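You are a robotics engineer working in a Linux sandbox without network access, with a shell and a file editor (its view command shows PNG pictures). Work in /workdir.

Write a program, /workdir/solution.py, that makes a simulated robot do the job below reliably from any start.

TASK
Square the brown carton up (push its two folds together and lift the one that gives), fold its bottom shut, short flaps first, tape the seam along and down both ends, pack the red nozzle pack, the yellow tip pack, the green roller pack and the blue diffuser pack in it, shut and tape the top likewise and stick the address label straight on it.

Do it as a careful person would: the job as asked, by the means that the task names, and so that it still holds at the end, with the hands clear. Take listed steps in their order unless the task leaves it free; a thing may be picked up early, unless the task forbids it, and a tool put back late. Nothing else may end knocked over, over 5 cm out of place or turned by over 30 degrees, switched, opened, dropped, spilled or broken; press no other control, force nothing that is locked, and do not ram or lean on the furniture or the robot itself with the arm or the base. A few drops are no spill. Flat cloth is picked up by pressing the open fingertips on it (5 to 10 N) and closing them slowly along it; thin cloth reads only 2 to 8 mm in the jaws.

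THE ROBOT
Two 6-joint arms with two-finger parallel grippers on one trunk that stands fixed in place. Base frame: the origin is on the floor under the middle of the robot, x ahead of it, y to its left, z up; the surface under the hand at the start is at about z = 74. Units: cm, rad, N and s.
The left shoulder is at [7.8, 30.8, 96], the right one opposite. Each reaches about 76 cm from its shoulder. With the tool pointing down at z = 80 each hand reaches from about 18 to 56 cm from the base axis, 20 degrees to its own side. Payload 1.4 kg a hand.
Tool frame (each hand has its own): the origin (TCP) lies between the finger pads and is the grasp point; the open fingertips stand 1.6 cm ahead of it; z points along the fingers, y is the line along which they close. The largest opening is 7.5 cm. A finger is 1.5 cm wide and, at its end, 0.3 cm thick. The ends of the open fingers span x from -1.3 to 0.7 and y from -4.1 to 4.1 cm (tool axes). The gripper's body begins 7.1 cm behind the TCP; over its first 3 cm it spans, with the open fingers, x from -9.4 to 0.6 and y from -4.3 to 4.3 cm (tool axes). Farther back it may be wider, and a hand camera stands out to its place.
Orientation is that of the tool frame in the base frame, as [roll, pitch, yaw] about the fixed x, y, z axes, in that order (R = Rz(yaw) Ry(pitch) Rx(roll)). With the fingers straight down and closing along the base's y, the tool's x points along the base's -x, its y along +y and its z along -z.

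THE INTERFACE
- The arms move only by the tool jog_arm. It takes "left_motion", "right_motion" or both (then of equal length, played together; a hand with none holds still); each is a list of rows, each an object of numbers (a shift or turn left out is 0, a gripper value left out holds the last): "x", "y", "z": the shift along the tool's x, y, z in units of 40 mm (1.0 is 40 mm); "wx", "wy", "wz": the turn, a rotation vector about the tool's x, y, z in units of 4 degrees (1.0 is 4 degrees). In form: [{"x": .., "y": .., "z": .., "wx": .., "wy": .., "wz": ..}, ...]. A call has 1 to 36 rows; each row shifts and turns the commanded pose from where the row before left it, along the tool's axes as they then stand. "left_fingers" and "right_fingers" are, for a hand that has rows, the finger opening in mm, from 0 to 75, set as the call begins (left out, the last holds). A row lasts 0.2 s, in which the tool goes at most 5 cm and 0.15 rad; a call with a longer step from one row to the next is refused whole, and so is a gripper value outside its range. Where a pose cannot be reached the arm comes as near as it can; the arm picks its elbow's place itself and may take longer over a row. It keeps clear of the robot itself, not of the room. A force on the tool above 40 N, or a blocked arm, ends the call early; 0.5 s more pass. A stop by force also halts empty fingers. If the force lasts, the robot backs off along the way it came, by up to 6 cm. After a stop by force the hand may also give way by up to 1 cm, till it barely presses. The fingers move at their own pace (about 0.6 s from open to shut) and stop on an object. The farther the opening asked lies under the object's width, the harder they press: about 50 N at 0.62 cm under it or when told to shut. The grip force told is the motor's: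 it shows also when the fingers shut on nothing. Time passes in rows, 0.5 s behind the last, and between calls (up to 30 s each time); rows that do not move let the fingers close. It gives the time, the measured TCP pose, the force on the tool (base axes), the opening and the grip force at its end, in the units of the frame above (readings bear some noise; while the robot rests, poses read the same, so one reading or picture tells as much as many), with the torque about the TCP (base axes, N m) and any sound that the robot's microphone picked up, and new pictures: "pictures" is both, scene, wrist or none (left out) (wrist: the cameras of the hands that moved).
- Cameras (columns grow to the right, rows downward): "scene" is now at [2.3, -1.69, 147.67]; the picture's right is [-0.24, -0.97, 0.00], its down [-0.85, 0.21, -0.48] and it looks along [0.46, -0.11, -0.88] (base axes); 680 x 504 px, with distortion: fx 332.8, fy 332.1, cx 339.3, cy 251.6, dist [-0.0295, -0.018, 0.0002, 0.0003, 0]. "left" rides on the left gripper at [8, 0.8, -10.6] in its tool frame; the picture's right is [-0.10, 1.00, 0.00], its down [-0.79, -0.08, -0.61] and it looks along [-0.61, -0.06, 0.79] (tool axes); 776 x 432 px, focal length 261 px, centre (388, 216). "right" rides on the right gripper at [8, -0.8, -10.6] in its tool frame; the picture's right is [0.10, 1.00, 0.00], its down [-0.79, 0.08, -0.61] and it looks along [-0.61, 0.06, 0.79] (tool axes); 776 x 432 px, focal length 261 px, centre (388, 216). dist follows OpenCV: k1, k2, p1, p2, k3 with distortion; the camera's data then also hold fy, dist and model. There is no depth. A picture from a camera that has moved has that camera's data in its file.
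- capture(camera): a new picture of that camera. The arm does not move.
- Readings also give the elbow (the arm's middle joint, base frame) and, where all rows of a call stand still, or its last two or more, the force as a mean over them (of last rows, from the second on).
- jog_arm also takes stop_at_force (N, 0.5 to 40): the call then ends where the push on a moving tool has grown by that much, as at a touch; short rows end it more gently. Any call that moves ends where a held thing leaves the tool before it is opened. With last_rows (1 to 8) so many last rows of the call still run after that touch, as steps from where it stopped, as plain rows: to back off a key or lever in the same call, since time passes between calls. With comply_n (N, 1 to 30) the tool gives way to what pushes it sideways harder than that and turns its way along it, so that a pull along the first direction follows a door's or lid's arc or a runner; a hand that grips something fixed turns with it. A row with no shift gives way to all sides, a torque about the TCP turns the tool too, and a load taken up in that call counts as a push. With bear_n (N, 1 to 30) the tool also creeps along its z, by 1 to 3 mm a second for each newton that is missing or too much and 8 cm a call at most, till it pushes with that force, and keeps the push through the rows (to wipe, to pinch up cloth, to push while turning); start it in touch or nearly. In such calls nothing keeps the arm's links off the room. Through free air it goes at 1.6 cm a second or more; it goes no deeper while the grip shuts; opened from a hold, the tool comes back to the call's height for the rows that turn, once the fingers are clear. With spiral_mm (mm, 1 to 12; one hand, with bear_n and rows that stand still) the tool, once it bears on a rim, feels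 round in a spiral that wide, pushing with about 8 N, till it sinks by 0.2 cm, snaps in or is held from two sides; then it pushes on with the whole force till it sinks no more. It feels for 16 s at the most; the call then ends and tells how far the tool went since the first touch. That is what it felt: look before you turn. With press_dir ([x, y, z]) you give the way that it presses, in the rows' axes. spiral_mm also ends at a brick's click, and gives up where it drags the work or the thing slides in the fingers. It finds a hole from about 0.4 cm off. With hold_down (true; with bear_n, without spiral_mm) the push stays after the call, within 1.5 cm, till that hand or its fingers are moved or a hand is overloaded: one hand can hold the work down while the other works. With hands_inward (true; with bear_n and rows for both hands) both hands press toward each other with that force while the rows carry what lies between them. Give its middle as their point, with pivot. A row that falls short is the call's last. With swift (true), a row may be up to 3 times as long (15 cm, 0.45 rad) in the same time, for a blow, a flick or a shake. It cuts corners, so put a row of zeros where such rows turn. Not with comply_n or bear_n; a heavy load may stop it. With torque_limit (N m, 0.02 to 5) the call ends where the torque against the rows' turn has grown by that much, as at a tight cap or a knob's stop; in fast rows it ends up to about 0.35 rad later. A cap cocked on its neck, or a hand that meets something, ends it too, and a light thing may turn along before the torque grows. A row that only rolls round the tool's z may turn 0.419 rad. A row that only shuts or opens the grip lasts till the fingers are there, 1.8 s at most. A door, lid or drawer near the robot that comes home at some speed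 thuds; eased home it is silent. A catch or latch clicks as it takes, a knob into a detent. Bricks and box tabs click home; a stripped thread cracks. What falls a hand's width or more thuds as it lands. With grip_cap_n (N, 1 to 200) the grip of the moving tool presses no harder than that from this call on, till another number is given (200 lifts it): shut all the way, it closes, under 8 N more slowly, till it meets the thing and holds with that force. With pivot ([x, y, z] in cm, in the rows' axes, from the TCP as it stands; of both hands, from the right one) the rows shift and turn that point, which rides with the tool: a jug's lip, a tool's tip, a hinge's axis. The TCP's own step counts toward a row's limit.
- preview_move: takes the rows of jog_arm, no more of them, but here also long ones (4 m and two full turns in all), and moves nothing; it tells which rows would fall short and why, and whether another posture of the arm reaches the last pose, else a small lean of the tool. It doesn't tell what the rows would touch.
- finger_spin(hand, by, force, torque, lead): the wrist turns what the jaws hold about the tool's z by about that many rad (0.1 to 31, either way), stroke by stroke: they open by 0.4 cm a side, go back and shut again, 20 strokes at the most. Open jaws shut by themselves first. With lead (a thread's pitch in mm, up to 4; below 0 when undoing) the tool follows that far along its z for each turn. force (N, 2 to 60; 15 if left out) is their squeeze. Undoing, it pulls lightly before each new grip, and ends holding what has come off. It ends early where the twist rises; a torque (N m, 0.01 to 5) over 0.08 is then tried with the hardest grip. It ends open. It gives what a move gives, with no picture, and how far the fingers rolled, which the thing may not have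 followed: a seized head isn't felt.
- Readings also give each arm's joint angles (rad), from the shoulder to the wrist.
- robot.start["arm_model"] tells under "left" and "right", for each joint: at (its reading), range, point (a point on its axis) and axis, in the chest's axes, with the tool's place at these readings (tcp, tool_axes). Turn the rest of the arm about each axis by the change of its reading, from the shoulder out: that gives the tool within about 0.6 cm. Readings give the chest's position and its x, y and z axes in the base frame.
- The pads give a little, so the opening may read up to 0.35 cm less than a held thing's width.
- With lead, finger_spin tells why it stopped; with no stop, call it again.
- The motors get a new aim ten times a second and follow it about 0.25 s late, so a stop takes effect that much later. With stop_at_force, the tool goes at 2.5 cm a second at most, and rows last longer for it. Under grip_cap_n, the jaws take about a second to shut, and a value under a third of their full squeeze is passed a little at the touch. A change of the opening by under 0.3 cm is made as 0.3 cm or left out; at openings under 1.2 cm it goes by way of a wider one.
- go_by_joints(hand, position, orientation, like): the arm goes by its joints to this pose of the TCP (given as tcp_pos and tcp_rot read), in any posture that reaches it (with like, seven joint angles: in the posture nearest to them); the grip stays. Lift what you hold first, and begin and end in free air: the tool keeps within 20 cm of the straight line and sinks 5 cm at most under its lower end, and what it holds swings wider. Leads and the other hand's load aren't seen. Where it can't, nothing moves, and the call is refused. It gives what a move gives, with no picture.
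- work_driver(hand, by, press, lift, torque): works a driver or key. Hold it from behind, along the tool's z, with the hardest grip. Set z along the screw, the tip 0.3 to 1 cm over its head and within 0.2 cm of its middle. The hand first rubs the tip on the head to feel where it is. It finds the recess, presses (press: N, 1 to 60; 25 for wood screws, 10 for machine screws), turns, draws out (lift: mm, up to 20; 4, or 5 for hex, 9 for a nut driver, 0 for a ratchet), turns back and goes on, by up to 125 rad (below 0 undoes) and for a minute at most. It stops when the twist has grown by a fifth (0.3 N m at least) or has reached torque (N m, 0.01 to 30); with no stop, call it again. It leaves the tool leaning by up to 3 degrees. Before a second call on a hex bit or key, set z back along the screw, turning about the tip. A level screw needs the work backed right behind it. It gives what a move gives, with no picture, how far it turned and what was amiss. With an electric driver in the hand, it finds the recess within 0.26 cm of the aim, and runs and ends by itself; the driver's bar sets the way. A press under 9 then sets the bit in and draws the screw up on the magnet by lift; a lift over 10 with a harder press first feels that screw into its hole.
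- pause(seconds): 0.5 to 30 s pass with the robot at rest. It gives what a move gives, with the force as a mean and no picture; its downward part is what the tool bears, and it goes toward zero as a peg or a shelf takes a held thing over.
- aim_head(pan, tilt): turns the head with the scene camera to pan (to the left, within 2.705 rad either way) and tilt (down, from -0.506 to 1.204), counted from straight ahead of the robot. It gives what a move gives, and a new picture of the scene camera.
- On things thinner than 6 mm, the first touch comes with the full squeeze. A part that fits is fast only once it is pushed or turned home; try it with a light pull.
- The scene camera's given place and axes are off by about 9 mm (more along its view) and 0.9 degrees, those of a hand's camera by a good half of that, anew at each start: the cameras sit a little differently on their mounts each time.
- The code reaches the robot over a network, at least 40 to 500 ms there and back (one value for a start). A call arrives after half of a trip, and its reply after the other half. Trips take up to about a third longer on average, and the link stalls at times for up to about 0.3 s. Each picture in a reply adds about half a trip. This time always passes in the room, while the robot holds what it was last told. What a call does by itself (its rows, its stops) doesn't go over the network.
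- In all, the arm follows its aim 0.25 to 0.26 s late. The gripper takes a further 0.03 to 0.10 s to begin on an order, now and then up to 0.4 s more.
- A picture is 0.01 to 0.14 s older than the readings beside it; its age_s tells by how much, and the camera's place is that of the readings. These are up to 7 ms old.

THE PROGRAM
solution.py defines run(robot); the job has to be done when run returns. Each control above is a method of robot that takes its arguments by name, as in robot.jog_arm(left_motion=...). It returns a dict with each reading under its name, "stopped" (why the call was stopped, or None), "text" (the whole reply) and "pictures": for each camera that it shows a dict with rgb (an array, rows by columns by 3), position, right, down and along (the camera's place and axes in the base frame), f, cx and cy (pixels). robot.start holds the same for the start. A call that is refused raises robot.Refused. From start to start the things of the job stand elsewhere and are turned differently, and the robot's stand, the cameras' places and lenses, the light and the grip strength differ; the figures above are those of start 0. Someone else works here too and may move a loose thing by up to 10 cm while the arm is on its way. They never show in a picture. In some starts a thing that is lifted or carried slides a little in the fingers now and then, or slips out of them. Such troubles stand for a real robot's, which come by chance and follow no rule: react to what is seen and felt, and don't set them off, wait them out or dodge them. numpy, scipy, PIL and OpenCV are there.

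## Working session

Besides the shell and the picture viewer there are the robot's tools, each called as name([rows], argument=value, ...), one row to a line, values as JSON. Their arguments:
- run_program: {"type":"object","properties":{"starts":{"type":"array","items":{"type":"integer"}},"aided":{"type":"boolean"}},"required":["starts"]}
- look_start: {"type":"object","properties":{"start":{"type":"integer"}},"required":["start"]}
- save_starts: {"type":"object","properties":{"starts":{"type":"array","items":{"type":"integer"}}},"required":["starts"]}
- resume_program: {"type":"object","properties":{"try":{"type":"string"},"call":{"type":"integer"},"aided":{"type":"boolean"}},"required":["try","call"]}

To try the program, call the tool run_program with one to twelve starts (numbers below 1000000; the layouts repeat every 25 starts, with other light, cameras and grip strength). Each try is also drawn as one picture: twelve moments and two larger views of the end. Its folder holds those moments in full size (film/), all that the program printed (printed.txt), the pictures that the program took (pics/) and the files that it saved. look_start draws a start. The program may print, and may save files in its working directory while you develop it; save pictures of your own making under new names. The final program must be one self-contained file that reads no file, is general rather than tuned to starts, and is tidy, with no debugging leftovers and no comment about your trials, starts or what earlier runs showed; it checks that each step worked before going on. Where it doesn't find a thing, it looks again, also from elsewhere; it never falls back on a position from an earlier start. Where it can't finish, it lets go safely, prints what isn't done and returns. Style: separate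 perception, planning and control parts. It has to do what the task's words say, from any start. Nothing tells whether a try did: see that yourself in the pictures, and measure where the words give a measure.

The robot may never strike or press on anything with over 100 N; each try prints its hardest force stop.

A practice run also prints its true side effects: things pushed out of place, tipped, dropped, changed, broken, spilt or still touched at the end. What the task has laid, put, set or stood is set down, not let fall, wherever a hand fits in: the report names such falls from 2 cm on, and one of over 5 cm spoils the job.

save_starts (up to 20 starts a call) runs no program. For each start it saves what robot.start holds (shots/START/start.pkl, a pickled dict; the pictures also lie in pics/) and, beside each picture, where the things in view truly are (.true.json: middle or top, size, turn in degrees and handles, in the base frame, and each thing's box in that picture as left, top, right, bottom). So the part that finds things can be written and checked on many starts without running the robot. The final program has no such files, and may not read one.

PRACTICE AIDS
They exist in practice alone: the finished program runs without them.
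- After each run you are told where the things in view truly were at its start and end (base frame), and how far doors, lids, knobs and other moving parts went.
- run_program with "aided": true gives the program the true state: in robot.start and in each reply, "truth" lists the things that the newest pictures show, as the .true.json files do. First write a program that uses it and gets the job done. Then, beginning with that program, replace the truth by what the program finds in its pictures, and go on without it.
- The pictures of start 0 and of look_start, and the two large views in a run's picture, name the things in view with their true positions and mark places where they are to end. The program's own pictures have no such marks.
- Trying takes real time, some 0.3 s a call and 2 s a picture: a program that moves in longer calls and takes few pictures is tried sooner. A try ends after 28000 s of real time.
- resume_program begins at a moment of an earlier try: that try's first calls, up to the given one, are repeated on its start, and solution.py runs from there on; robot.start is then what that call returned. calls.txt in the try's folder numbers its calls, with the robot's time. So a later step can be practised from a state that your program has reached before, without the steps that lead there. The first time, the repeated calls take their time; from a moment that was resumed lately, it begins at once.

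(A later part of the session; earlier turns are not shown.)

```bash
cd /workdir && cat src/c_planning.py && grep -n "def \|^class \|^[A-Z_]* *=" src/b_perception.py
```

```text
# =====================================================================================================================
# Planning: what the hands would hit, ways that keep clear of it, and the hands' poses for each step of the job.
# =====================================================================================================================

TABLE_BLOCK = block((70.0, 0.0, TABLE - 10.0), 0.0, (110.0, 200.0, 20.0))
ROBOT_BLOCKS = [block((0.0, 0.0, STAND_TOP - 20.0), 0.0, (2 * STAND_FRONT + 1.0, 95.0, 41.0)),
                block((-2.5, 0.0, 120.0), 0.0, (12.0, 12.0, 70.0))]
PARKED = {side: Pose(vec(20.0, -50.0 * INWARD[side], 98.0), pointing(10, -55 * INWARD[side])) for side in SIDES}


def other(side):
    return SIDES[side == "left"]


@functools.lru_cache(maxsize=64)
def hand_balls(side, opening):
    """Balls (x, y, z, radius in tool axes) that cover the fingers, the gripper's body and the hand camera."""
    balls = []
    for back in np.linspace(0.0, 8.7, 7):
        for x in np.linspace(0.6, -0.7 - back, 2 + int(back / 2)):
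            for y in (opening / 2, opening / 2 + min(FINGER_THICKNESS + 0.25 * back, 2.2)):
                balls += [(x, y, 1.6 - back, 0.0), (x, -y, 1.6 - back, 0.0)]
    balls += [(x, y, -8.6, 1.5) for x in (-8.0, -5.6, -3.2, -0.8) for y in (-3.0, 0.0, 3.0)]
    balls += [(-HAND_CRANK, 0.0, z, 3.3) for z in (-11.5, -14.0, -16.6)]
    y = -0.8 * INWARD[side]
    return np.array(balls + [(2.0, y, -11.5, 1.0), (4.5, y, -11.5, 1.0), (8.3, y, -11.2, 2.0)])


def arm_balls(side, pose, hand):
    """Balls (x, y, z, radius in the room) that cover a hand at a pose and its arm."""
    places, axes, _ = arm_chain(side, solve_joints(side, pose)[0])
    shoulder, elbow, wrist, bend = places[1:5]
    links = [np.r_[end + (elbow - end) * t, 4.0] for end in (wrist, shoulder) for t in (0.0, 0.25, 0.5, 0.75)]
    links += [np.r_[point - 5.5 * INWARD[side] * axes[4], 3.5] for point in (bend, (bend + wrist) / 2)]
    return np.vstack([np.column_stack([pose.p + hand[:, :3] @ pose.R.T, hand[:, 3]]), links, np.r_[elbow, 4.0]])


def ball_clearance(a, b):
    a, b = a[a[:, 3] > 0], np.vstack([b[b[:, 3] > 0], b[b[:, 3] == 0][::3]])
    return (np.linalg.norm(a[:, None, :3] - b[None, :, :3], axis=2) - a[:, None, 3] - b[None, :, 3]).min()


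def fitness(side, poses, hand, blocks, touched=()):
    """Above zero where an arm reaches the poses and keeps clear of the blocks; only the fingers may meet what is touched."""
    margin = min(reach_margin(side, *poses), 0.15)
    for pose in poses:
        if margin > 0:
            balls = arm_balls(side, pose, hand)
            margin = min(margin, (clearance(balls, blocks) - 0.6) / 10, clearance(balls[balls[:, 3] > 0], [TABLE_BLOCK, *touched]) / 10)
    return margin


def best_of(options, rate, cost=lambda option: 0.0):
    """Of the options that rate above zero, the best once its cost is taken off; None if there is none."""
    best, highest = None, -np.inf
    for price, option in sorted(((cost(option), option) for option in options), key=lambda pair: pair[0]):
        if 0.15 - price <= highest:
            break
        rating = min(rate(option), 0.15)
        if rating > 0 and rating - price > highest:
            best, highest = option, rating - price
    return best


def joint_line(a, b):
    count = int(np.abs((b - a) * (12, 12, 8, 8, 8, 8)).max()) + 1
    return [a + (b - a) * (k + 1) / count for k in range(count)]


def plan_travel(side, start, goal, hand, blocks, other_arm, keep):
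    """Tool poses from start to goal that keep clear of the blocks and the other arm, or None."""
    blocks = [*blocks, TABLE_BLOCK, *ROBOT_BLOCKS]

    def room(pose):
        balls = arm_balls(side, pose, hand)
        return min(clearance(balls, blocks), ball_clearance(balls, other_arm) - 1.0)

    ends = [(pose, room(pose)) for pose in (start, goal)]
    if ball_clearance(arm_balls(side, goal, hand), other_arm) < 0:
        return None

    def free(a, b):
        for q in joint_line(a, b):
            pose = arm_chain(side, q)[2]
            need = min([keep] + [at - 0.2 + 0.2 * norm(pose.p - end.p) for end, at in ends])
            if room(pose) < need:
                return False
        return True

    random = np.random.default_rng(0)
    first, last = (np.clip(solve_joints(side, pose)[0], JOINT_LOW, JOINT_HIGH) for pose in (start, goal))
    trees = [[first]], [[last]]
    way = [first, last] if free(first, last) else None
    for attempt in range(900):
        if way:
            break
        grown, facing = trees[attempt % 2], trees[1 - attempt % 2]
        branch = grown[random.integers(len(grown))]
        pose = arm_chain(side, branch[-1])[2]
        step = (5 * UP - 4 * pose.R[:, 2]) * random.uniform(0, 2) + random.normal(0, 4, 3)
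        q, margin = solve_joints(side, Pose(pose.p + step, turned_by(random.normal(0, 0.2, 3)) @ pose.R))
        if margin < 0.05 or not free(branch[-1], q):
            continue
        grown.append(branch + [q])
        nearest = min(facing, key=lambda b: norm(b[-1] - q))
        if free(q, nearest[-1]):
            way = (grown[-1] + nearest[::-1])[::1 - 2 * (attempt % 2)]
    if not way:
        return None
    joints, at = [], 0
    while at < len(way) - 1:
        far = next(k for k in range(len(way) - 1, at, -1) if k == at + 1 or free(way[at], way[k]))
        joints += joint_line(way[at], way[far])
        at = far
    return [arm_chain(side, q)[2] for q in joints[:-1]] + [goal]


def in_step(ways, hands):
    """Both arms' ways stretched to one length, or None if the arms would then meet."""
    count = max(map(len, ways.values()))
    stretched = {side: [way[math.ceil((k + 1) * len(way) / count) - 1] for k in range(count)] for side, way in ways.items()}
    for left, right in zip(stretched["left"][:-1], stretched["right"]):
        if ball_clearance(arm_balls("left", left, hands["left"]), arm_balls("right", right, hands["right"])) < 4.0:
            return None
    return stretched
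10:COLOURS = {"card": (-76, -36, 0.21), "red": (-30, 15, 0.4), "yellow": (-100, -71, 0.35), "green": (-170, -120, 0.3),
12:TOP_VIEW = np.stack(np.meshgrid(np.arange(15.0, 100.0, 0.2), np.arange(-90.0, 70.0, 0.2), indexing="ij"), axis=-1)
15:class View:
18:    def __init__(self, picture, mount=np.zeros(6), hiding=()):
32:    def project(self, points):
41:    def rays(self, pixels):
46:    def at_height(self, pixels, z):
50:    def sample(self, image, points):
56:    def from_above(self, image, z):
60:    def tones(self):
73:    def coloured(self, colour):
81:    def evidence(self, *colours):
86:    def patches(self, mask, z, least, most):
98:def fit_outline(view, evidence, shape, guesses, steps, margin=4.0):
111:    def outline(values):
118:    def held(values):
134:def calibrate_head(pictures):
151:    def spread(values):
154:    def misses(mount):
164:def find_table(view):
176:def find_leaflet(view, table):
195:def cylinder(middle, radius, half):
200:def flat_shape(values):
204:def tube_shape(values):
211:def lying_shape(values):
215:def standing_shape(top):
217:    def shape(values):
228:def pack_shape(name):
232:def label_shape(values):
237:def gun_shape(values):
243:def search(view, evidence, shape, middles, yaws, more=(), more_steps=()):
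255:def card_middles(view, table):
260:def find_flat_carton(view, table):
267:    def slot(y):
276:def filled_in(mask):
284:def pack_evidence(view, name):
294:def find_pack(view, name, table, taken=()):
301:def find_gun(view, table):
306:def label_evidence(view):
311:def find_label(view, table):
321:FLAT = Form(flat_shape, (), flat_block)
322:LYING = Form(lying_shape, (), lambda frame: block_on(frame, (BOTTOM_UP, 2 * HALF_LENGTH, 2 * HALF_WIDTH)))
325:def tube_form(lean):
330:def standing_form(top, folded=0):
336:def shut_form(top):
340:def trusted(fit):
344:def find_carton(view, table, form, near):
360:def find_pack_below(view, name, near):
368:def find_roller(view, gun):
373:    def shape(values):
381:def find_roller_end(view, box, place):
391:def top_face(view, solid):
401:def taped_share(view, box, top):
405:    def stronger(points, beside):
415:def find_stuck_label(view, box):
417:    def shape(values):
425:class Bench:
428:    def __init__(self):
432:    def solid(self):
435:    def fixtures(self):
438:    def blocks(self, *without):
```

```bash
cd /workdir && grep -n "def fold_short_flaps" -A75 src_bak1/e_job.py | head -110; grep -n "def short_flap_pose" -A32 src_bak1/c_poses.py
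```

```text
334:    def fold_short_flaps(self, top):
335-        arms = self.arms
336-        self.shift_box(self.station, 2.5, 8.0)
337-        box = self.bench.carton
338-
339-        def hands(angle, force=0.0):
340-            return {side: short_flap_pose(side, box, top, angle, force) for side in SIDES}
341-
342-        self.approach(hands(-30))
343-        arms.move(together([hands(angle, 3.5 * min(angle / 50, 1)) for angle in (0, 20, 40, 60, 80, 100, 120, OVERFOLD)]), step=1.2)
344-        arms.settle(hands(OVERFOLD))
345-        folded = all(norm(arms.pose(side).p - goal.p) < 1.5 for side, goal in hands(OVERFOLD).items())
346-        arms.pause(15.0)
347-        arms.move(together([hands(angle) for angle in (120, 100, 80, 60, 30, -10)]), step=1.6, turn=5.0)
348-        angles = self.see_carton(standing_form(top, 90.0))
349-        expect(folded and min(angles[:2]) > 45.0, "a short flap is not folded")
350-
351-    def fold_long_flap(self, side, top):
352-        arms, box = self.arms, self.bench.carton
353-        start = long_flap_poses(side, box, top, 0, 0.0, 2.5)
354-        self.approach(start)
355-        first = 0.7 * INWARD[side]
356-        steps = ((0, 2.0), (15, 6.0 - first), (30, 7.2 - first), (45, 8.0), (60, 8.0), (75, 8.0), (90, 10.0))
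357-        arms.move(together([long_flap_poses(side, box, top, angle, force) for angle, force in steps]), step=0.8)
358-        down = arms.point(side)[2] < TABLE + top + 2.0
359-        arms.pause(6.0)
360-        away = [long_flap_poses(side, box, top, angle, 0.0, back)[side] for angle, back in ((75, 0), (55, 0), (35, 0), (25, 2.0))]
361-        arms.move({side: away, other(side): start[other(side)]}, step=1.5)
362-        angles = self.see_carton(standing_form(top, 90.0, 53.0 * (side == "left"), 53.0))
363-        expect(down and angles[3] > 30.0, "a long flap is not folded")
364-
365-    def fold(self, top):
366-        self.attempt(self.fold_short_flaps, top)
367-        for side in ("right", "left"):
368-            self.attempt(self.fold_long_flap, side, top)
369-
370-    # --- The tape ---
371-
372-    def see_gun(self):
373-        found = self.eyes.find({"gun": lambda view: find_gun(view, self.bench.table)})
374-        self.bench.gun = on_table(*expect(found, "the tape gun is not found")["gun"])
375-
376-    def reach_for_gun(self, over, opening):
377-        """Brings the open right hand over the gun, and makes sure that the gun has stayed where it was."""
378-        bench = self.bench
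379-        self.arms.travel({"left": PARKED["left"], "right": over}, bench.blocks())
380-        self.arms.settle({"right": over}, {"right": opening})
381-        view = self.eyes.scene()
382-        fit = fit_outline(view, view.evidence("gun"), gun_shape, [(*bench.gun.p[:2], yaw_of(bench.gun.R))], (0.5, 0.5, 3.0))
383-        expect(fit.misfit < 0.25 and alike(on_table(*fit.values), bench.gun, 2.0, 15.0), "the tape gun has moved")
384-
385-    def tow_gun(self, frames, tow):
386-        arms = self.arms
387-        self.reach_for_gun(towing_pose(frames[0], tow, HOVER), 6.0)
388-        arms.move({"right": arms.lagging("right", towing_pose(frames[0], tow))}, step=1.2)
389-        arms.grip("right", 0.0)
390-        held = abs(arms.opening("right") - 2.6) < 0.8
391-        if held:
392-            arms.move({"right": [towing_pose(frame, tow) for frame in frames]}, step=1.0)
393-            arms.settle({"right": towing_pose(frames[-1], tow)}, tolerance=0.5)
394-            self.bench.gun = frames[-1]
395-        arms.move({"right": arms.pose("right")})
396-        arms.grip("right", 5.0)
397-        arms.move({"right": shifted(arms.aim["right"], UP * HOVER)}, step=1.6)
398-        expect(held, "the gun's handle is not in the jaws")
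399-        self.park()
400-        self.see_gun()
401-
402-    def take_gun(self):
403-        arms, bench = self.arms, self.bench
404-        for _ in range(3):
405-            if gun_fitness(bench.gun, bench.blocks("gun")) < 0.02:
406-                self.tow_gun(*expect(plan_tow_ready(bench.gun, bench.blocks("gun"), bench.table), "the tape gun is out of reach"))
407-        self.reach_for_gun(gun_grasp_pose(bench.gun, 7.0), 6.0)
408-        arms.move({"right": arms.lagging("right", gun_grasp_pose(bench.gun))}, step=1.4)
409-        arms.grip("right", 0.0)
166:def short_flap_pose(side, box, top, angle, force=0.0):
167-    """A shut hand that folds the short flap on its side to an angle."""
168-    m = INWARD[side]
169-    tip = spot(box, 0, -m * (11.15 - 6.0 * sin(angle) + 0.9 * cos(angle)), top + SHORT_HINGE + 6.0 * cos(angle) + 0.4 * sin(angle))
170-    pose = placing(tip, box.R @ pointing(np.interp(angle, (60, 130), (40, 24)), m * 90))
171-    return bearing(side, pose, (tip, box.R @ vec(0, m * cos(angle), -sin(angle)) * force))
172-
173-
174-def long_flap_poses(side, box, top, angle, force=0.0, back=0.0):
175-    """One hand folds a long flap, the right the far one and the left the near one, while the other braces the box."""
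176-    m, hinge = INWARD[side], top + LONG_HINGE
177-    radius, way = np.interp(angle, (45, 90), (5.6, 5.0)), np.interp(angle, (0, 15, 75, 90), (10, 12, 68, 90))
178-    tip = spot(box, m * (7.7 - radius * sin(angle) + 0.5 * cos(angle) + back * (1 + 0.2 * m)), 0.5 * m,
179-               hinge + radius * cos(angle) + 0.3 * sin(angle) + 0.2 * back)
180-    wall, axes = (vec(-8.2, -1.0, -1.5), pointing(55, -35)) if side == "right" else (vec(8.8, 1.0, -2.0), pointing(50, 75))
181-    wall = spot(box, wall[0] - 0.8 * m * back, wall[1], hinge + wall[2])
182-    return {side: bearing(side, placing(tip, box.R @ pointing(45, m * 55)), (tip, box.R @ vec(-m * cos(way), 0, -sin(way)) * force)),
183-            other(side): bearing(other(side), placing(wall, box.R @ axes), (wall, box.R @ AHEAD * m * 0.85 * force * cos(angle)))}
184-
185-
186-def straddle_pose(box, height, force=0.0):
187-    """The open left hand with one fingertip on each long flap."""
188-    point = spot(box, 0, 3.0, height)
189-    return bearing("left", placing(point, box.R @ pointing(40, -90)), (point, -UP * force))
190-
191-
192-# --- The packs ---
193-
194-# Where a pack goes in the box: the hand's place across and along, its lean and pitch, and how far off its middle the pack is held.
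195-Slot = namedtuple("Slot", "across along lean pitch overhang")
196-SLOTS = {"red": Slot(-2.7, -1.8, -7, 12, 2.4), "yellow": Slot(3.6, -6.0, 12, 34, -1.2),
197-         "green": Slot(-2.9, -6.2, -7, 34, -0.6), "blue": Slot(4.0, -1.8, 12, 12, 2.0)}
198-GRIP_HEIGHT, BOX_FLOOR, HOVER = 2.4, 0.7, 5.0
```

```bash
cd /workdir && sed -n 195,232p src/b_perception.py && sed -n 317,444p src/b_perception.py && cat mkdev.py && cat dev/wrap.py
```

```text
def cylinder(middle, radius, half):
    around = np.radians(np.arange(0, 360, 20))
    return middle + np.vstack([np.column_stack([radius * np.cos(around), radius * np.sin(around), 0 * around + z]) for z in (-half, half)])


def flat_shape(values):
    return [corners(flat_block(on_table(*values)))]


def tube_shape(values):
    """The carton lying as a tube; the fourth value is the angle at which its short walls stand."""
    frame, lean = on_table(*values[:3]), values[3]
    section = [(y + up * 15.0 * cos(180 - lean), up * (0.7 + 15.0 * sin(lean))) for y in (-HALF_LENGTH, HALF_LENGTH) for up in (0, 1)]
    return [np.array([spot(frame, x, y, z) for x in (-HALF_TUBE, HALF_TUBE) for y, z in section])]


def lying_shape(values):
    return [corners(block_on(on_table(*values), (BOTTOM_UP, 2 * HALF_LENGTH, 2 * HALF_WIDTH)))]


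def standing_shape(top):
    """The carton with its upper flaps shutting at top; after its place come these flaps' angles."""
    def shape(values):
        frame = on_table(*values[:3])
        parts = [corners(box_block(frame, top - 0.3 * (len(values) > 3)))]
        for flap, angle in zip(FLAPS, np.minimum(values[3:], 90)):
            root = flap.out * flap.half + UP * (top + flap.rise)
            edge = root + FLAP * (UP * cos(angle) - flap.out * sin(angle))
            parts.append(np.array([spot(frame, *(point + np.cross(UP, flap.out) * end)) for point in (root, edge) for end in (-flap.reach, flap.reach)]))
        return parts
    return shape


def pack_shape(name):
    return lambda values: [corners(block_on(on_table(*values), PACKS[name]))]


def label_shape(values):

# A state of the carton: its shape, the expected further values of that shape, the block that it takes at a frame, and a
# height at which its ends are firm enough to be squeezed.
Form = namedtuple("Form", "shape more solid firm", defaults=[8.4])
FLAT = Form(flat_shape, (), flat_block)
LYING = Form(lying_shape, (), lambda frame: block_on(frame, (BOTTOM_UP, 2 * HALF_LENGTH, 2 * HALF_WIDTH)))


def tube_form(lean):
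    over = -SHORT_WALL * cos(lean)
    return Form(tube_shape, (lean,), lambda frame: block_on(frame, (2 * HALF_TUBE, 2 * HALF_LENGTH + abs(over), 0.7 + SHORT_WALL * sin(lean)), y=over / 2))


def standing_form(top, folded=0):
    """The standing box with so many of its upper flaps folded."""
    angles = tuple(flap.rest * (number < folded) for number, flap in enumerate(FLAPS))
    return Form(standing_shape(top), angles, lambda frame: box_block(frame, top + FLAP * cos(min(angles))), top / 2 + 3.2)


def shut_form(top):
    return Form(standing_shape(top), (), lambda frame: box_block(frame, top), top / 2 + 3.2)


def trusted(fit):
    return fit.misfit < 0.14 and fit.seen > 0.45


def find_carton(view, table, form, near):
    """The carton in a form, where it is expected or else anywhere."""
    card = cv2.morphologyEx((view.coloured("card") > 0.5).astype(np.uint8), cv2.MORPH_CLOSE, np.ones((3, 3)))
    holes = np.zeros(card.shape, np.uint8)
    cv2.drawContours(holes, cv2.findContours(card, cv2.RETR_EXTERNAL, cv2.CHAIN_APPROX_SIMPLE)[0], -1, 1, -1)
    evidence = np.maximum(view.evidence("card"), 2.0 * cv2.erode(holes, np.ones((3, 3))) - 1).astype(np.float32)
    evidence[cv2.dilate(view.coloured("tape").astype(np.float32), np.ones((3, 3))) > 0.9] = 0.0
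    steps, yaw = (10.0,) * len(form.more), yaw_of(near.R)
    fit = fit_outline(view, evidence, form.shape, [(*near.p[:2], yaw, *form.more)], (1.0, 1.0, 4.0, *steps))
    if trusted(fit):
        return fit
    if form is FLAT:
        return find_flat_carton(view, table)
    return search(view, evidence, form.shape, card_middles(view, table), yaw + np.arange(-80, 90, 10), form.more, steps)


def find_pack_below(view, name, near):
    """A pack as a hand's camera sees it, between the dark fingers."""
    evidence, _ = pack_evidence(view, name)
    evidence = np.where(view.tones[2] < -1.0, np.maximum(evidence, 0), evidence)
    guesses = [(near.p[0] + x, near.p[1] + y, yaw_of(near.R)) for x in (-1.5, 0, 1.5) for y in (-1.5, 0, 1.5)]
    return fit_outline(view, evidence, pack_shape(name), guesses, (0.7, 0.7, 5.0), 2.0)


def find_roller(view, gun):
    """The gun in the hand, near a pose; the first two values tell how far its roller is off along x and y."""
    strip = np.vstack([cylinder(GUN_ROLLER, ROLLER_RADIUS, TAPE_WIDTH / 2), [(7.5, -2.2, z) for z in (-2.4, 2.4)]])
    parts = strip, cylinder(GUN_ROLL, ROLL_RADIUS, TAPE_WIDTH / 2), corners(GUN_HANDLE)

    def shape(values):
        turned = rot_x(values[2]) @ rot_y(values[3]) @ gun.R
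        return [spot(gun, *GUN_ROLLER) + vec(*values[:2], 0) + (part - GUN_ROLLER) @ turned.T for part in parts]

    guesses = [(x, y, 0, 0) for x in (-2, 0, 2) for y in (-2, 0, 2)]
    return fit_outline(view, view.evidence("gun"), shape, guesses, (0.8, 0.8, 3.0, 3.0), 1.5)


def find_roller_end(view, box, place):
    """The roller on the box's top, near a place in the box's frame, by its black end; the values tell how far it is off."""
    disc = cylinder(np.zeros(3), 0.7, 0.0)[:18:2] @ rot_y(90).T
    offsets = np.array([(x, y, 0.0) for x in np.arange(-2.5, 2.55, 0.1) for y in np.arange(-1.6, 1.7, 0.2)])
    black = np.clip(-view.tones[2] - 0.6, 0, 1) * (view.tones[1] < 0.6)
    on, beyond = (view.sample(black, box.p + (place + offsets[:, None] + disc - AHEAD * out) @ box.R.T).mean(axis=1) for out in (2.8, 3.8))
    contrast = on - beyond - 0.03 * np.linalg.norm(offsets, axis=1)
    return Fit(offsets[contrast.argmax()], beyond[contrast.argmax()], on[contrast.argmax()])


def top_face(view, solid):
    """What the top of a box shows: its "open" inside, a "taped" seam or "plain" card."""
    _, strength, light = view.tones
    lines = np.array([[solid.centre + solid.R @ (solid.half * (x, y, 1)) for y in np.linspace(-0.7, 0.7, 15)] for x in np.linspace(-0.7, 0.7, 15)])
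    if np.median(view.sample(light, lines)) < -0.25:
        return "open"
    strips = np.median(view.sample(strength, lines), axis=1)
    return "taped" if np.sort(strips[3:-3])[-3] > 1.3 * np.median(strips) else "plain"


def taped_share(view, box, top):
    """How much of the seam shows tape on both of its sides, and how far (cm) the tape runs down the end that faces the robot."""
    _, strength, _ = view.tones

    def stronger(points, beside):
        return view.sample(strength, np.array(points)) > 1.3 * np.median(view.sample(strength, np.array(beside)))

    along = np.arange(-10.5, 10.6, 0.5)
    seam = stronger([[spot(box, x, y, top) for y in along] for x in (-0.8, 0.8)], [[spot(box, x, y, top) for y in along] for x in (-6, 6)])
    down = np.arange(0.5, 7.1, 0.5)
    end = stronger([[spot(box, 0, HALF_LENGTH, top - z) for z in down]], [[spot(box, x, HALF_LENGTH, top - z) for z in down] for x in (-5.5, 5.5)])
    return seam.all(axis=0).mean(), 0.5 * end.sum()


def find_stuck_label(view, box):
    """The label on the box's top; the values are its place and yaw."""
    def shape(values):
        return [label_shape(values)[0] + UP * (UPRIGHT - FEEDER_HEIGHT)]

    white = cv2.morphologyEx(view.coloured("white"), cv2.MORPH_CLOSE, np.ones((5, 5)))
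    guesses = [(*spot(box, x, y, 0)[:2], yaw_of(box.R) - 90 + turn) for x in (-2, 0, 2) for y in (-3, 0, 3) for turn in (-20, 0, 20)]
    return fit_outline(view, (2 * white - 1).astype(np.float32), shape, guesses, (0.7, 0.7, 4.0), 2.0)


class Bench:
    """Where the things were last seen."""

    def __init__(self):
        self.table = self.label = self.gun = self.carton = None
        self.form, self.leaflet, self.packs = FLAT, [], {}

    def solid(self):
        return self.form.solid(self.carton)

    def fixtures(self):
        return [*self.leaflet, feeder_block(self.label)]

    def blocks(self, *without):
        """The blocks that all things take, but for those named."""
        if self.carton is None:
            return [block((60.0, 0.0, TABLE + 5.0), 0.0, (80.0, 180.0, 10.0))]
        things = {"carton": [self.solid()], "gun": gun_blocks(self.gun) if self.gun else [],
                  **{name: [block_on(frame, PACKS[name])] for name, frame in self.packs.items()}}
        return self.fixtures() + [part for name, parts in things.items() if name not in without for part in parts]
#!/usr/bin/env python3
# mkdev.py [stop_after] [run step|cNN|nNN] [extras]
import sys,glob,pickle,base64,subprocess
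subprocess.run(['sh','/workdir/mk.sh','dev/wrap.py']+sys.argv[4:])
t=open('/workdir/solution.py').read()
if len(sys.argv)>1 and sys.argv[1]!='-': t=t.replace('STOP_AFTER = None','STOP_AFTER = '+sys.argv[1])
if len(sys.argv)>3 and sys.argv[2]!='-':
    d=glob.glob(f'/workdir/runs/{sys.argv[2]}*')[0]; S=pickle.load(open(d+'/states.pkl','rb')); key=sys.argv[3]
    if key[0]=='n':
        n=int(key[1:]); L={e[0]:e for e in pickle.load(open(d+'/log.pkl','rb'))}
        s=list(max((s for s in S.values() if s[1]<=n),key=lambda s:s[1])); s[1]=n
        k=max(k for k in L if k<=n and 'left_tcp_pos' in L[k][3]); s[3]={a:b for a,b in L[k][3].items() if a!='truth'}
        aim=L[min(n+1,max(L))][4]
        s[2][1]['arms'][1]['aim']=('@dict',{h:('@nt','Pose',[('@np',v.tolist(),v.shape) for v in a]) for h,a in aim.items()})
        s[2][1]['eyes'][1]['head']=None
    else: s=S[int(key) if key.isdigit() else key]
    t=t.replace('RESUME = None','RESUME = '+repr(base64.b64encode(pickle.dumps(tuple(s),2)).decode())); print('resume',d,'call',s[1])
open('/workdir/solution.py','w').write(t); compile(t,'solution.py','exec')


# ---------------------------------------------------------------- development wrapper
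import pickle, sys, base64, traceback, time as _time
np.set_printoptions(precision=1, suppress=True, linewidth=200)
STOP_AFTER = None
RESUME = None
FORMS = {id(FLAT): ("FLAT",), id(LYING): ("LYING",)}
_KEEP = []
def _described(f):
    def g(*a):
        form = f(*a); _KEEP.append(form); FORMS[id(form)] = (f.__name__, a); return form
    return g
tube_form, standing_form, shut_form = _described(tube_form), _described(standing_form), _described(shut_form)
_trace = open("trace.txt", "w")
def note(*a):
    print(*a, file=_trace, flush=True)
def _chain():
    f, names = sys._getframe(2), []
    while f:
        n = f.f_code.co_name
        if n not in ("send", "<genexpr>", "<lambda>", "attempt", "run", "<module>", "call", "_attempt", "_w", "<listcomp>", "<dictcomp>") and "solution" in f.f_code.co_filename: names.append(n)
        f = f.f_back
    return "<".join(names[:4])
def _short(name):
    name = name.replace("brown carton", "C").replace("address ", "").replace("red tape ", "")
    if "flap" in name: w = name.split(); return w[1][0] + w[2][0].upper()
    if "left wall" in name: return "th"
    if "pack" in name: return name.split()[0]
    return name
class Proxy:
    def __init__(s, robot):
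        s.robot, s.start, s.Refused, s.n, s.T, s.log, s.pics, s.shown, s.cpu = robot, robot.start, robot.Refused, 0, {}, [], 0, {}, _time.process_time()
        s.arms = None; s.t = 0
    def __getattr__(s, name):
        def call(**k):
            cpu = _time.process_time() - s.cpu
            try: x = getattr(s.robot, name)(**k)
            except s.Refused as e:
                note("REFUSED", _chain(), e); raise
            s.cpu = _time.process_time()
            s.n += 1; s.t = x.get("time_s", s.t)
            line = "#%d %.0f %s%s" % (s.n, s.t, _chain(), " cpu%.0f" % cpu if cpu > 3 else "")
            if x.get("pictures"): s.pics += len(x["pictures"]); line += " PIC"
            for h in SIDES:
                if h + "_motion" in k:
                    line += " %s%s F%s g%.1f" % (h[0].upper(), np.array(x[h + "_tcp_pos"]), np.round(x[h + "_contact_force"]).astype(int), x[h + "_finger_gap"])
            if x.get("stopped"): line += " STOPPED " + str(x["stopped"])
            if "out of reach" in x.get("text", ""): line += " SHORT"
            if x.get("heard"): line += " HEARD " + str(x["heard"])
            for t in x.get("truth") or []:
                key = _short(t["name"]); s.T[key] = t
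                if "wall" in key or "inside" in key: continue
                v = np.array([t["now"] / 3.0]) if "now" in t else np.r_[np.array(t.get("centre", t.get("top"))) * 3, t.get("yaw", 0) / 2, t.get("tilt", 0) / 2]
                if key not in s.shown or np.abs(v - s.shown[key]).max() > 1:
                    s.shown[key] = v
                    line += " | %s=%s" % (key, "%.0f" % t["now"] if "now" in t else "%s,%.0f,t%.0f" % (np.array(t.get("centre", t.get("top"))), t.get("yaw", 0), t.get("tilt", 0)))
            note(re.sub(r"\[ +", "[", re.sub(r" +", " ", line)))
            s.log.append((s.n, name, _chain(), {k: v for k, v in x.items() if k != "pictures"}, s.arms and {h: tuple(a) for h, a in s.arms.aim.items()}))
            return x
        return call
def true_box(proxy):
    t = proxy.T["C"]; return np.array(t["centre"]), t["yaw"], t["tilt"]
def _frame(f): return "(%.1f,%.1f,%.0f)" % (f.p[0], f.p[1], yaw_of(f.R))
_expect = expect
def expect(c, t):
    if not c: note("TROUBLE", t, "@", sys._getframe(1).f_code.co_name, "<", sys._getframe(2).f_code.co_name)
    return _expect(c, t)
def _logged(name):
    f = globals()[name]
    def _w(*a, **k):
        r = f(*a, **k)
        note("   ", name, k.get("name", a[1] if len(a) > 1 and isinstance(a[1], str) else ""), "%s misfit %.2f seen %.2f" % (r.values, r.misfit, r.seen) if isinstance(r, Fit) else r)
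        return r
    globals()[name] = _w
for _n in ("find_carton", "find_flat_carton", "find_pack", "find_gun", "find_label", "find_pack_below", "find_roller", "taped_share", "find_stuck_label", "top_face", "find_roller_end"):
    _logged(_n)
def _plain(x):
    if isinstance(x, Form): return ("@form", FORMS[id(x)])
    if isinstance(x, tuple) and hasattr(x, "_fields"): return ("@nt", type(x).__name__, [_plain(v) for v in x])
    if isinstance(x, np.ndarray): return ("@np", x.tolist(), x.shape)
    if isinstance(x, (list, tuple)): return ("@" + type(x).__name__, [_plain(v) for v in x])
    if isinstance(x, dict): return ("@dict", {k: _plain(v) for k, v in x.items()})
    if isinstance(x, np.generic): return x.item()
    return x
def _full(x):
    if not isinstance(x, tuple): return x
    if x[0] == "@form": return globals()[x[1][0]](*x[1][1]) if len(x[1]) > 1 else globals()[x[1][0]]
    if x[0] == "@nt": return globals()[x[1]](*[_full(v) for v in x[2]])
    if x[0] == "@np": return np.array(x[1], float).reshape(x[2])
    if x[0] == "@dict": return {k: _full(v) for k, v in x[1].items()}
    return {"@list": list, "@tuple": tuple}[x[0]](_full(v) for v in x[1])
def _state(job):
    skip = ("arms", "eyes", "bench", "robot", "reply")
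    return _plain({k: {a: b for a, b in vars(o).items() if a not in skip and not callable(b)} for k, o in (("job", job), ("arms", job.arms), ("eyes", job.eyes), ("bench", job.bench))})
def run(robot):
    proxy = Proxy(robot); job = Job(proxy); proxy.arms = job.arms
    steps, first, states = job.steps(), 0, {}
    if RESUME:
        first, proxy.n, state, reply = pickle.loads(base64.b64decode(RESUME))
        for k, o in (("job", job), ("arms", job.arms), ("eyes", job.eyes), ("bench", job.bench)): vars(o).update(_full(state)[k])
        job.arms.reply = reply
    result = "DONE"
    def keep(key, number):
        states[key] = (number, proxy.n, _state(job), {k: v for k, v in job.arms.reply.items() if k not in ("pictures", "truth")})
        pickle.dump(states, open("states.pkl", "wb"))
    attempt = job.attempt
    def _attempt(step, *a, **k):
        keep("c%d" % proxy.n, -1); note("--- attempt", step.__name__, "at call", proxy.n); return attempt(step, *a, **k)
    job.attempt = _attempt; steps = job.steps(); job.keep = lambda: (keep("c%d" % proxy.n, -1), note("--- kept at call", proxy.n))
    if "experiment" in globals(): steps, first = [("experiment", lambda: experiment(job, proxy))], 0
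    try:
        for number, (name, step) in list(enumerate(steps))[first:]:
            note("=== STEP", number, name, "at call", proxy.n)
            keep(number, number)
            if STOP_AFTER is not None and number > STOP_AFTER: result = "HALTED before " + name; break
            try: step()
            except Trouble as trouble:
                result = "FAILED %s: %s" % (name, trouble)
                with contextlib.suppress(Trouble): job.free_hands()
                break
            if name.startswith('finding'):
                b = job.bench
                note("    table", corners(b.table)[:, 0].min(), corners(b.table)[:, 1].max(), "leaflet", [l.centre for l in b.leaflet], "mount", job.eyes.mount * vec(10, 10, 10, 1000, 1000, 1000))
    except Exception:
        result = "CRASH " + traceback.format_exc()
    note(result); _trace.close()
    pickle.dump(proxy.log, open("log.pkl", "wb"))
    troubles = [l.strip()[8:] for l in open("trace.txt") if l.startswith("TROUBLE")]
    print(result, "| %.0f s, %d calls, %d pics |" % (proxy.t, proxy.n, proxy.pics), troubles)
```

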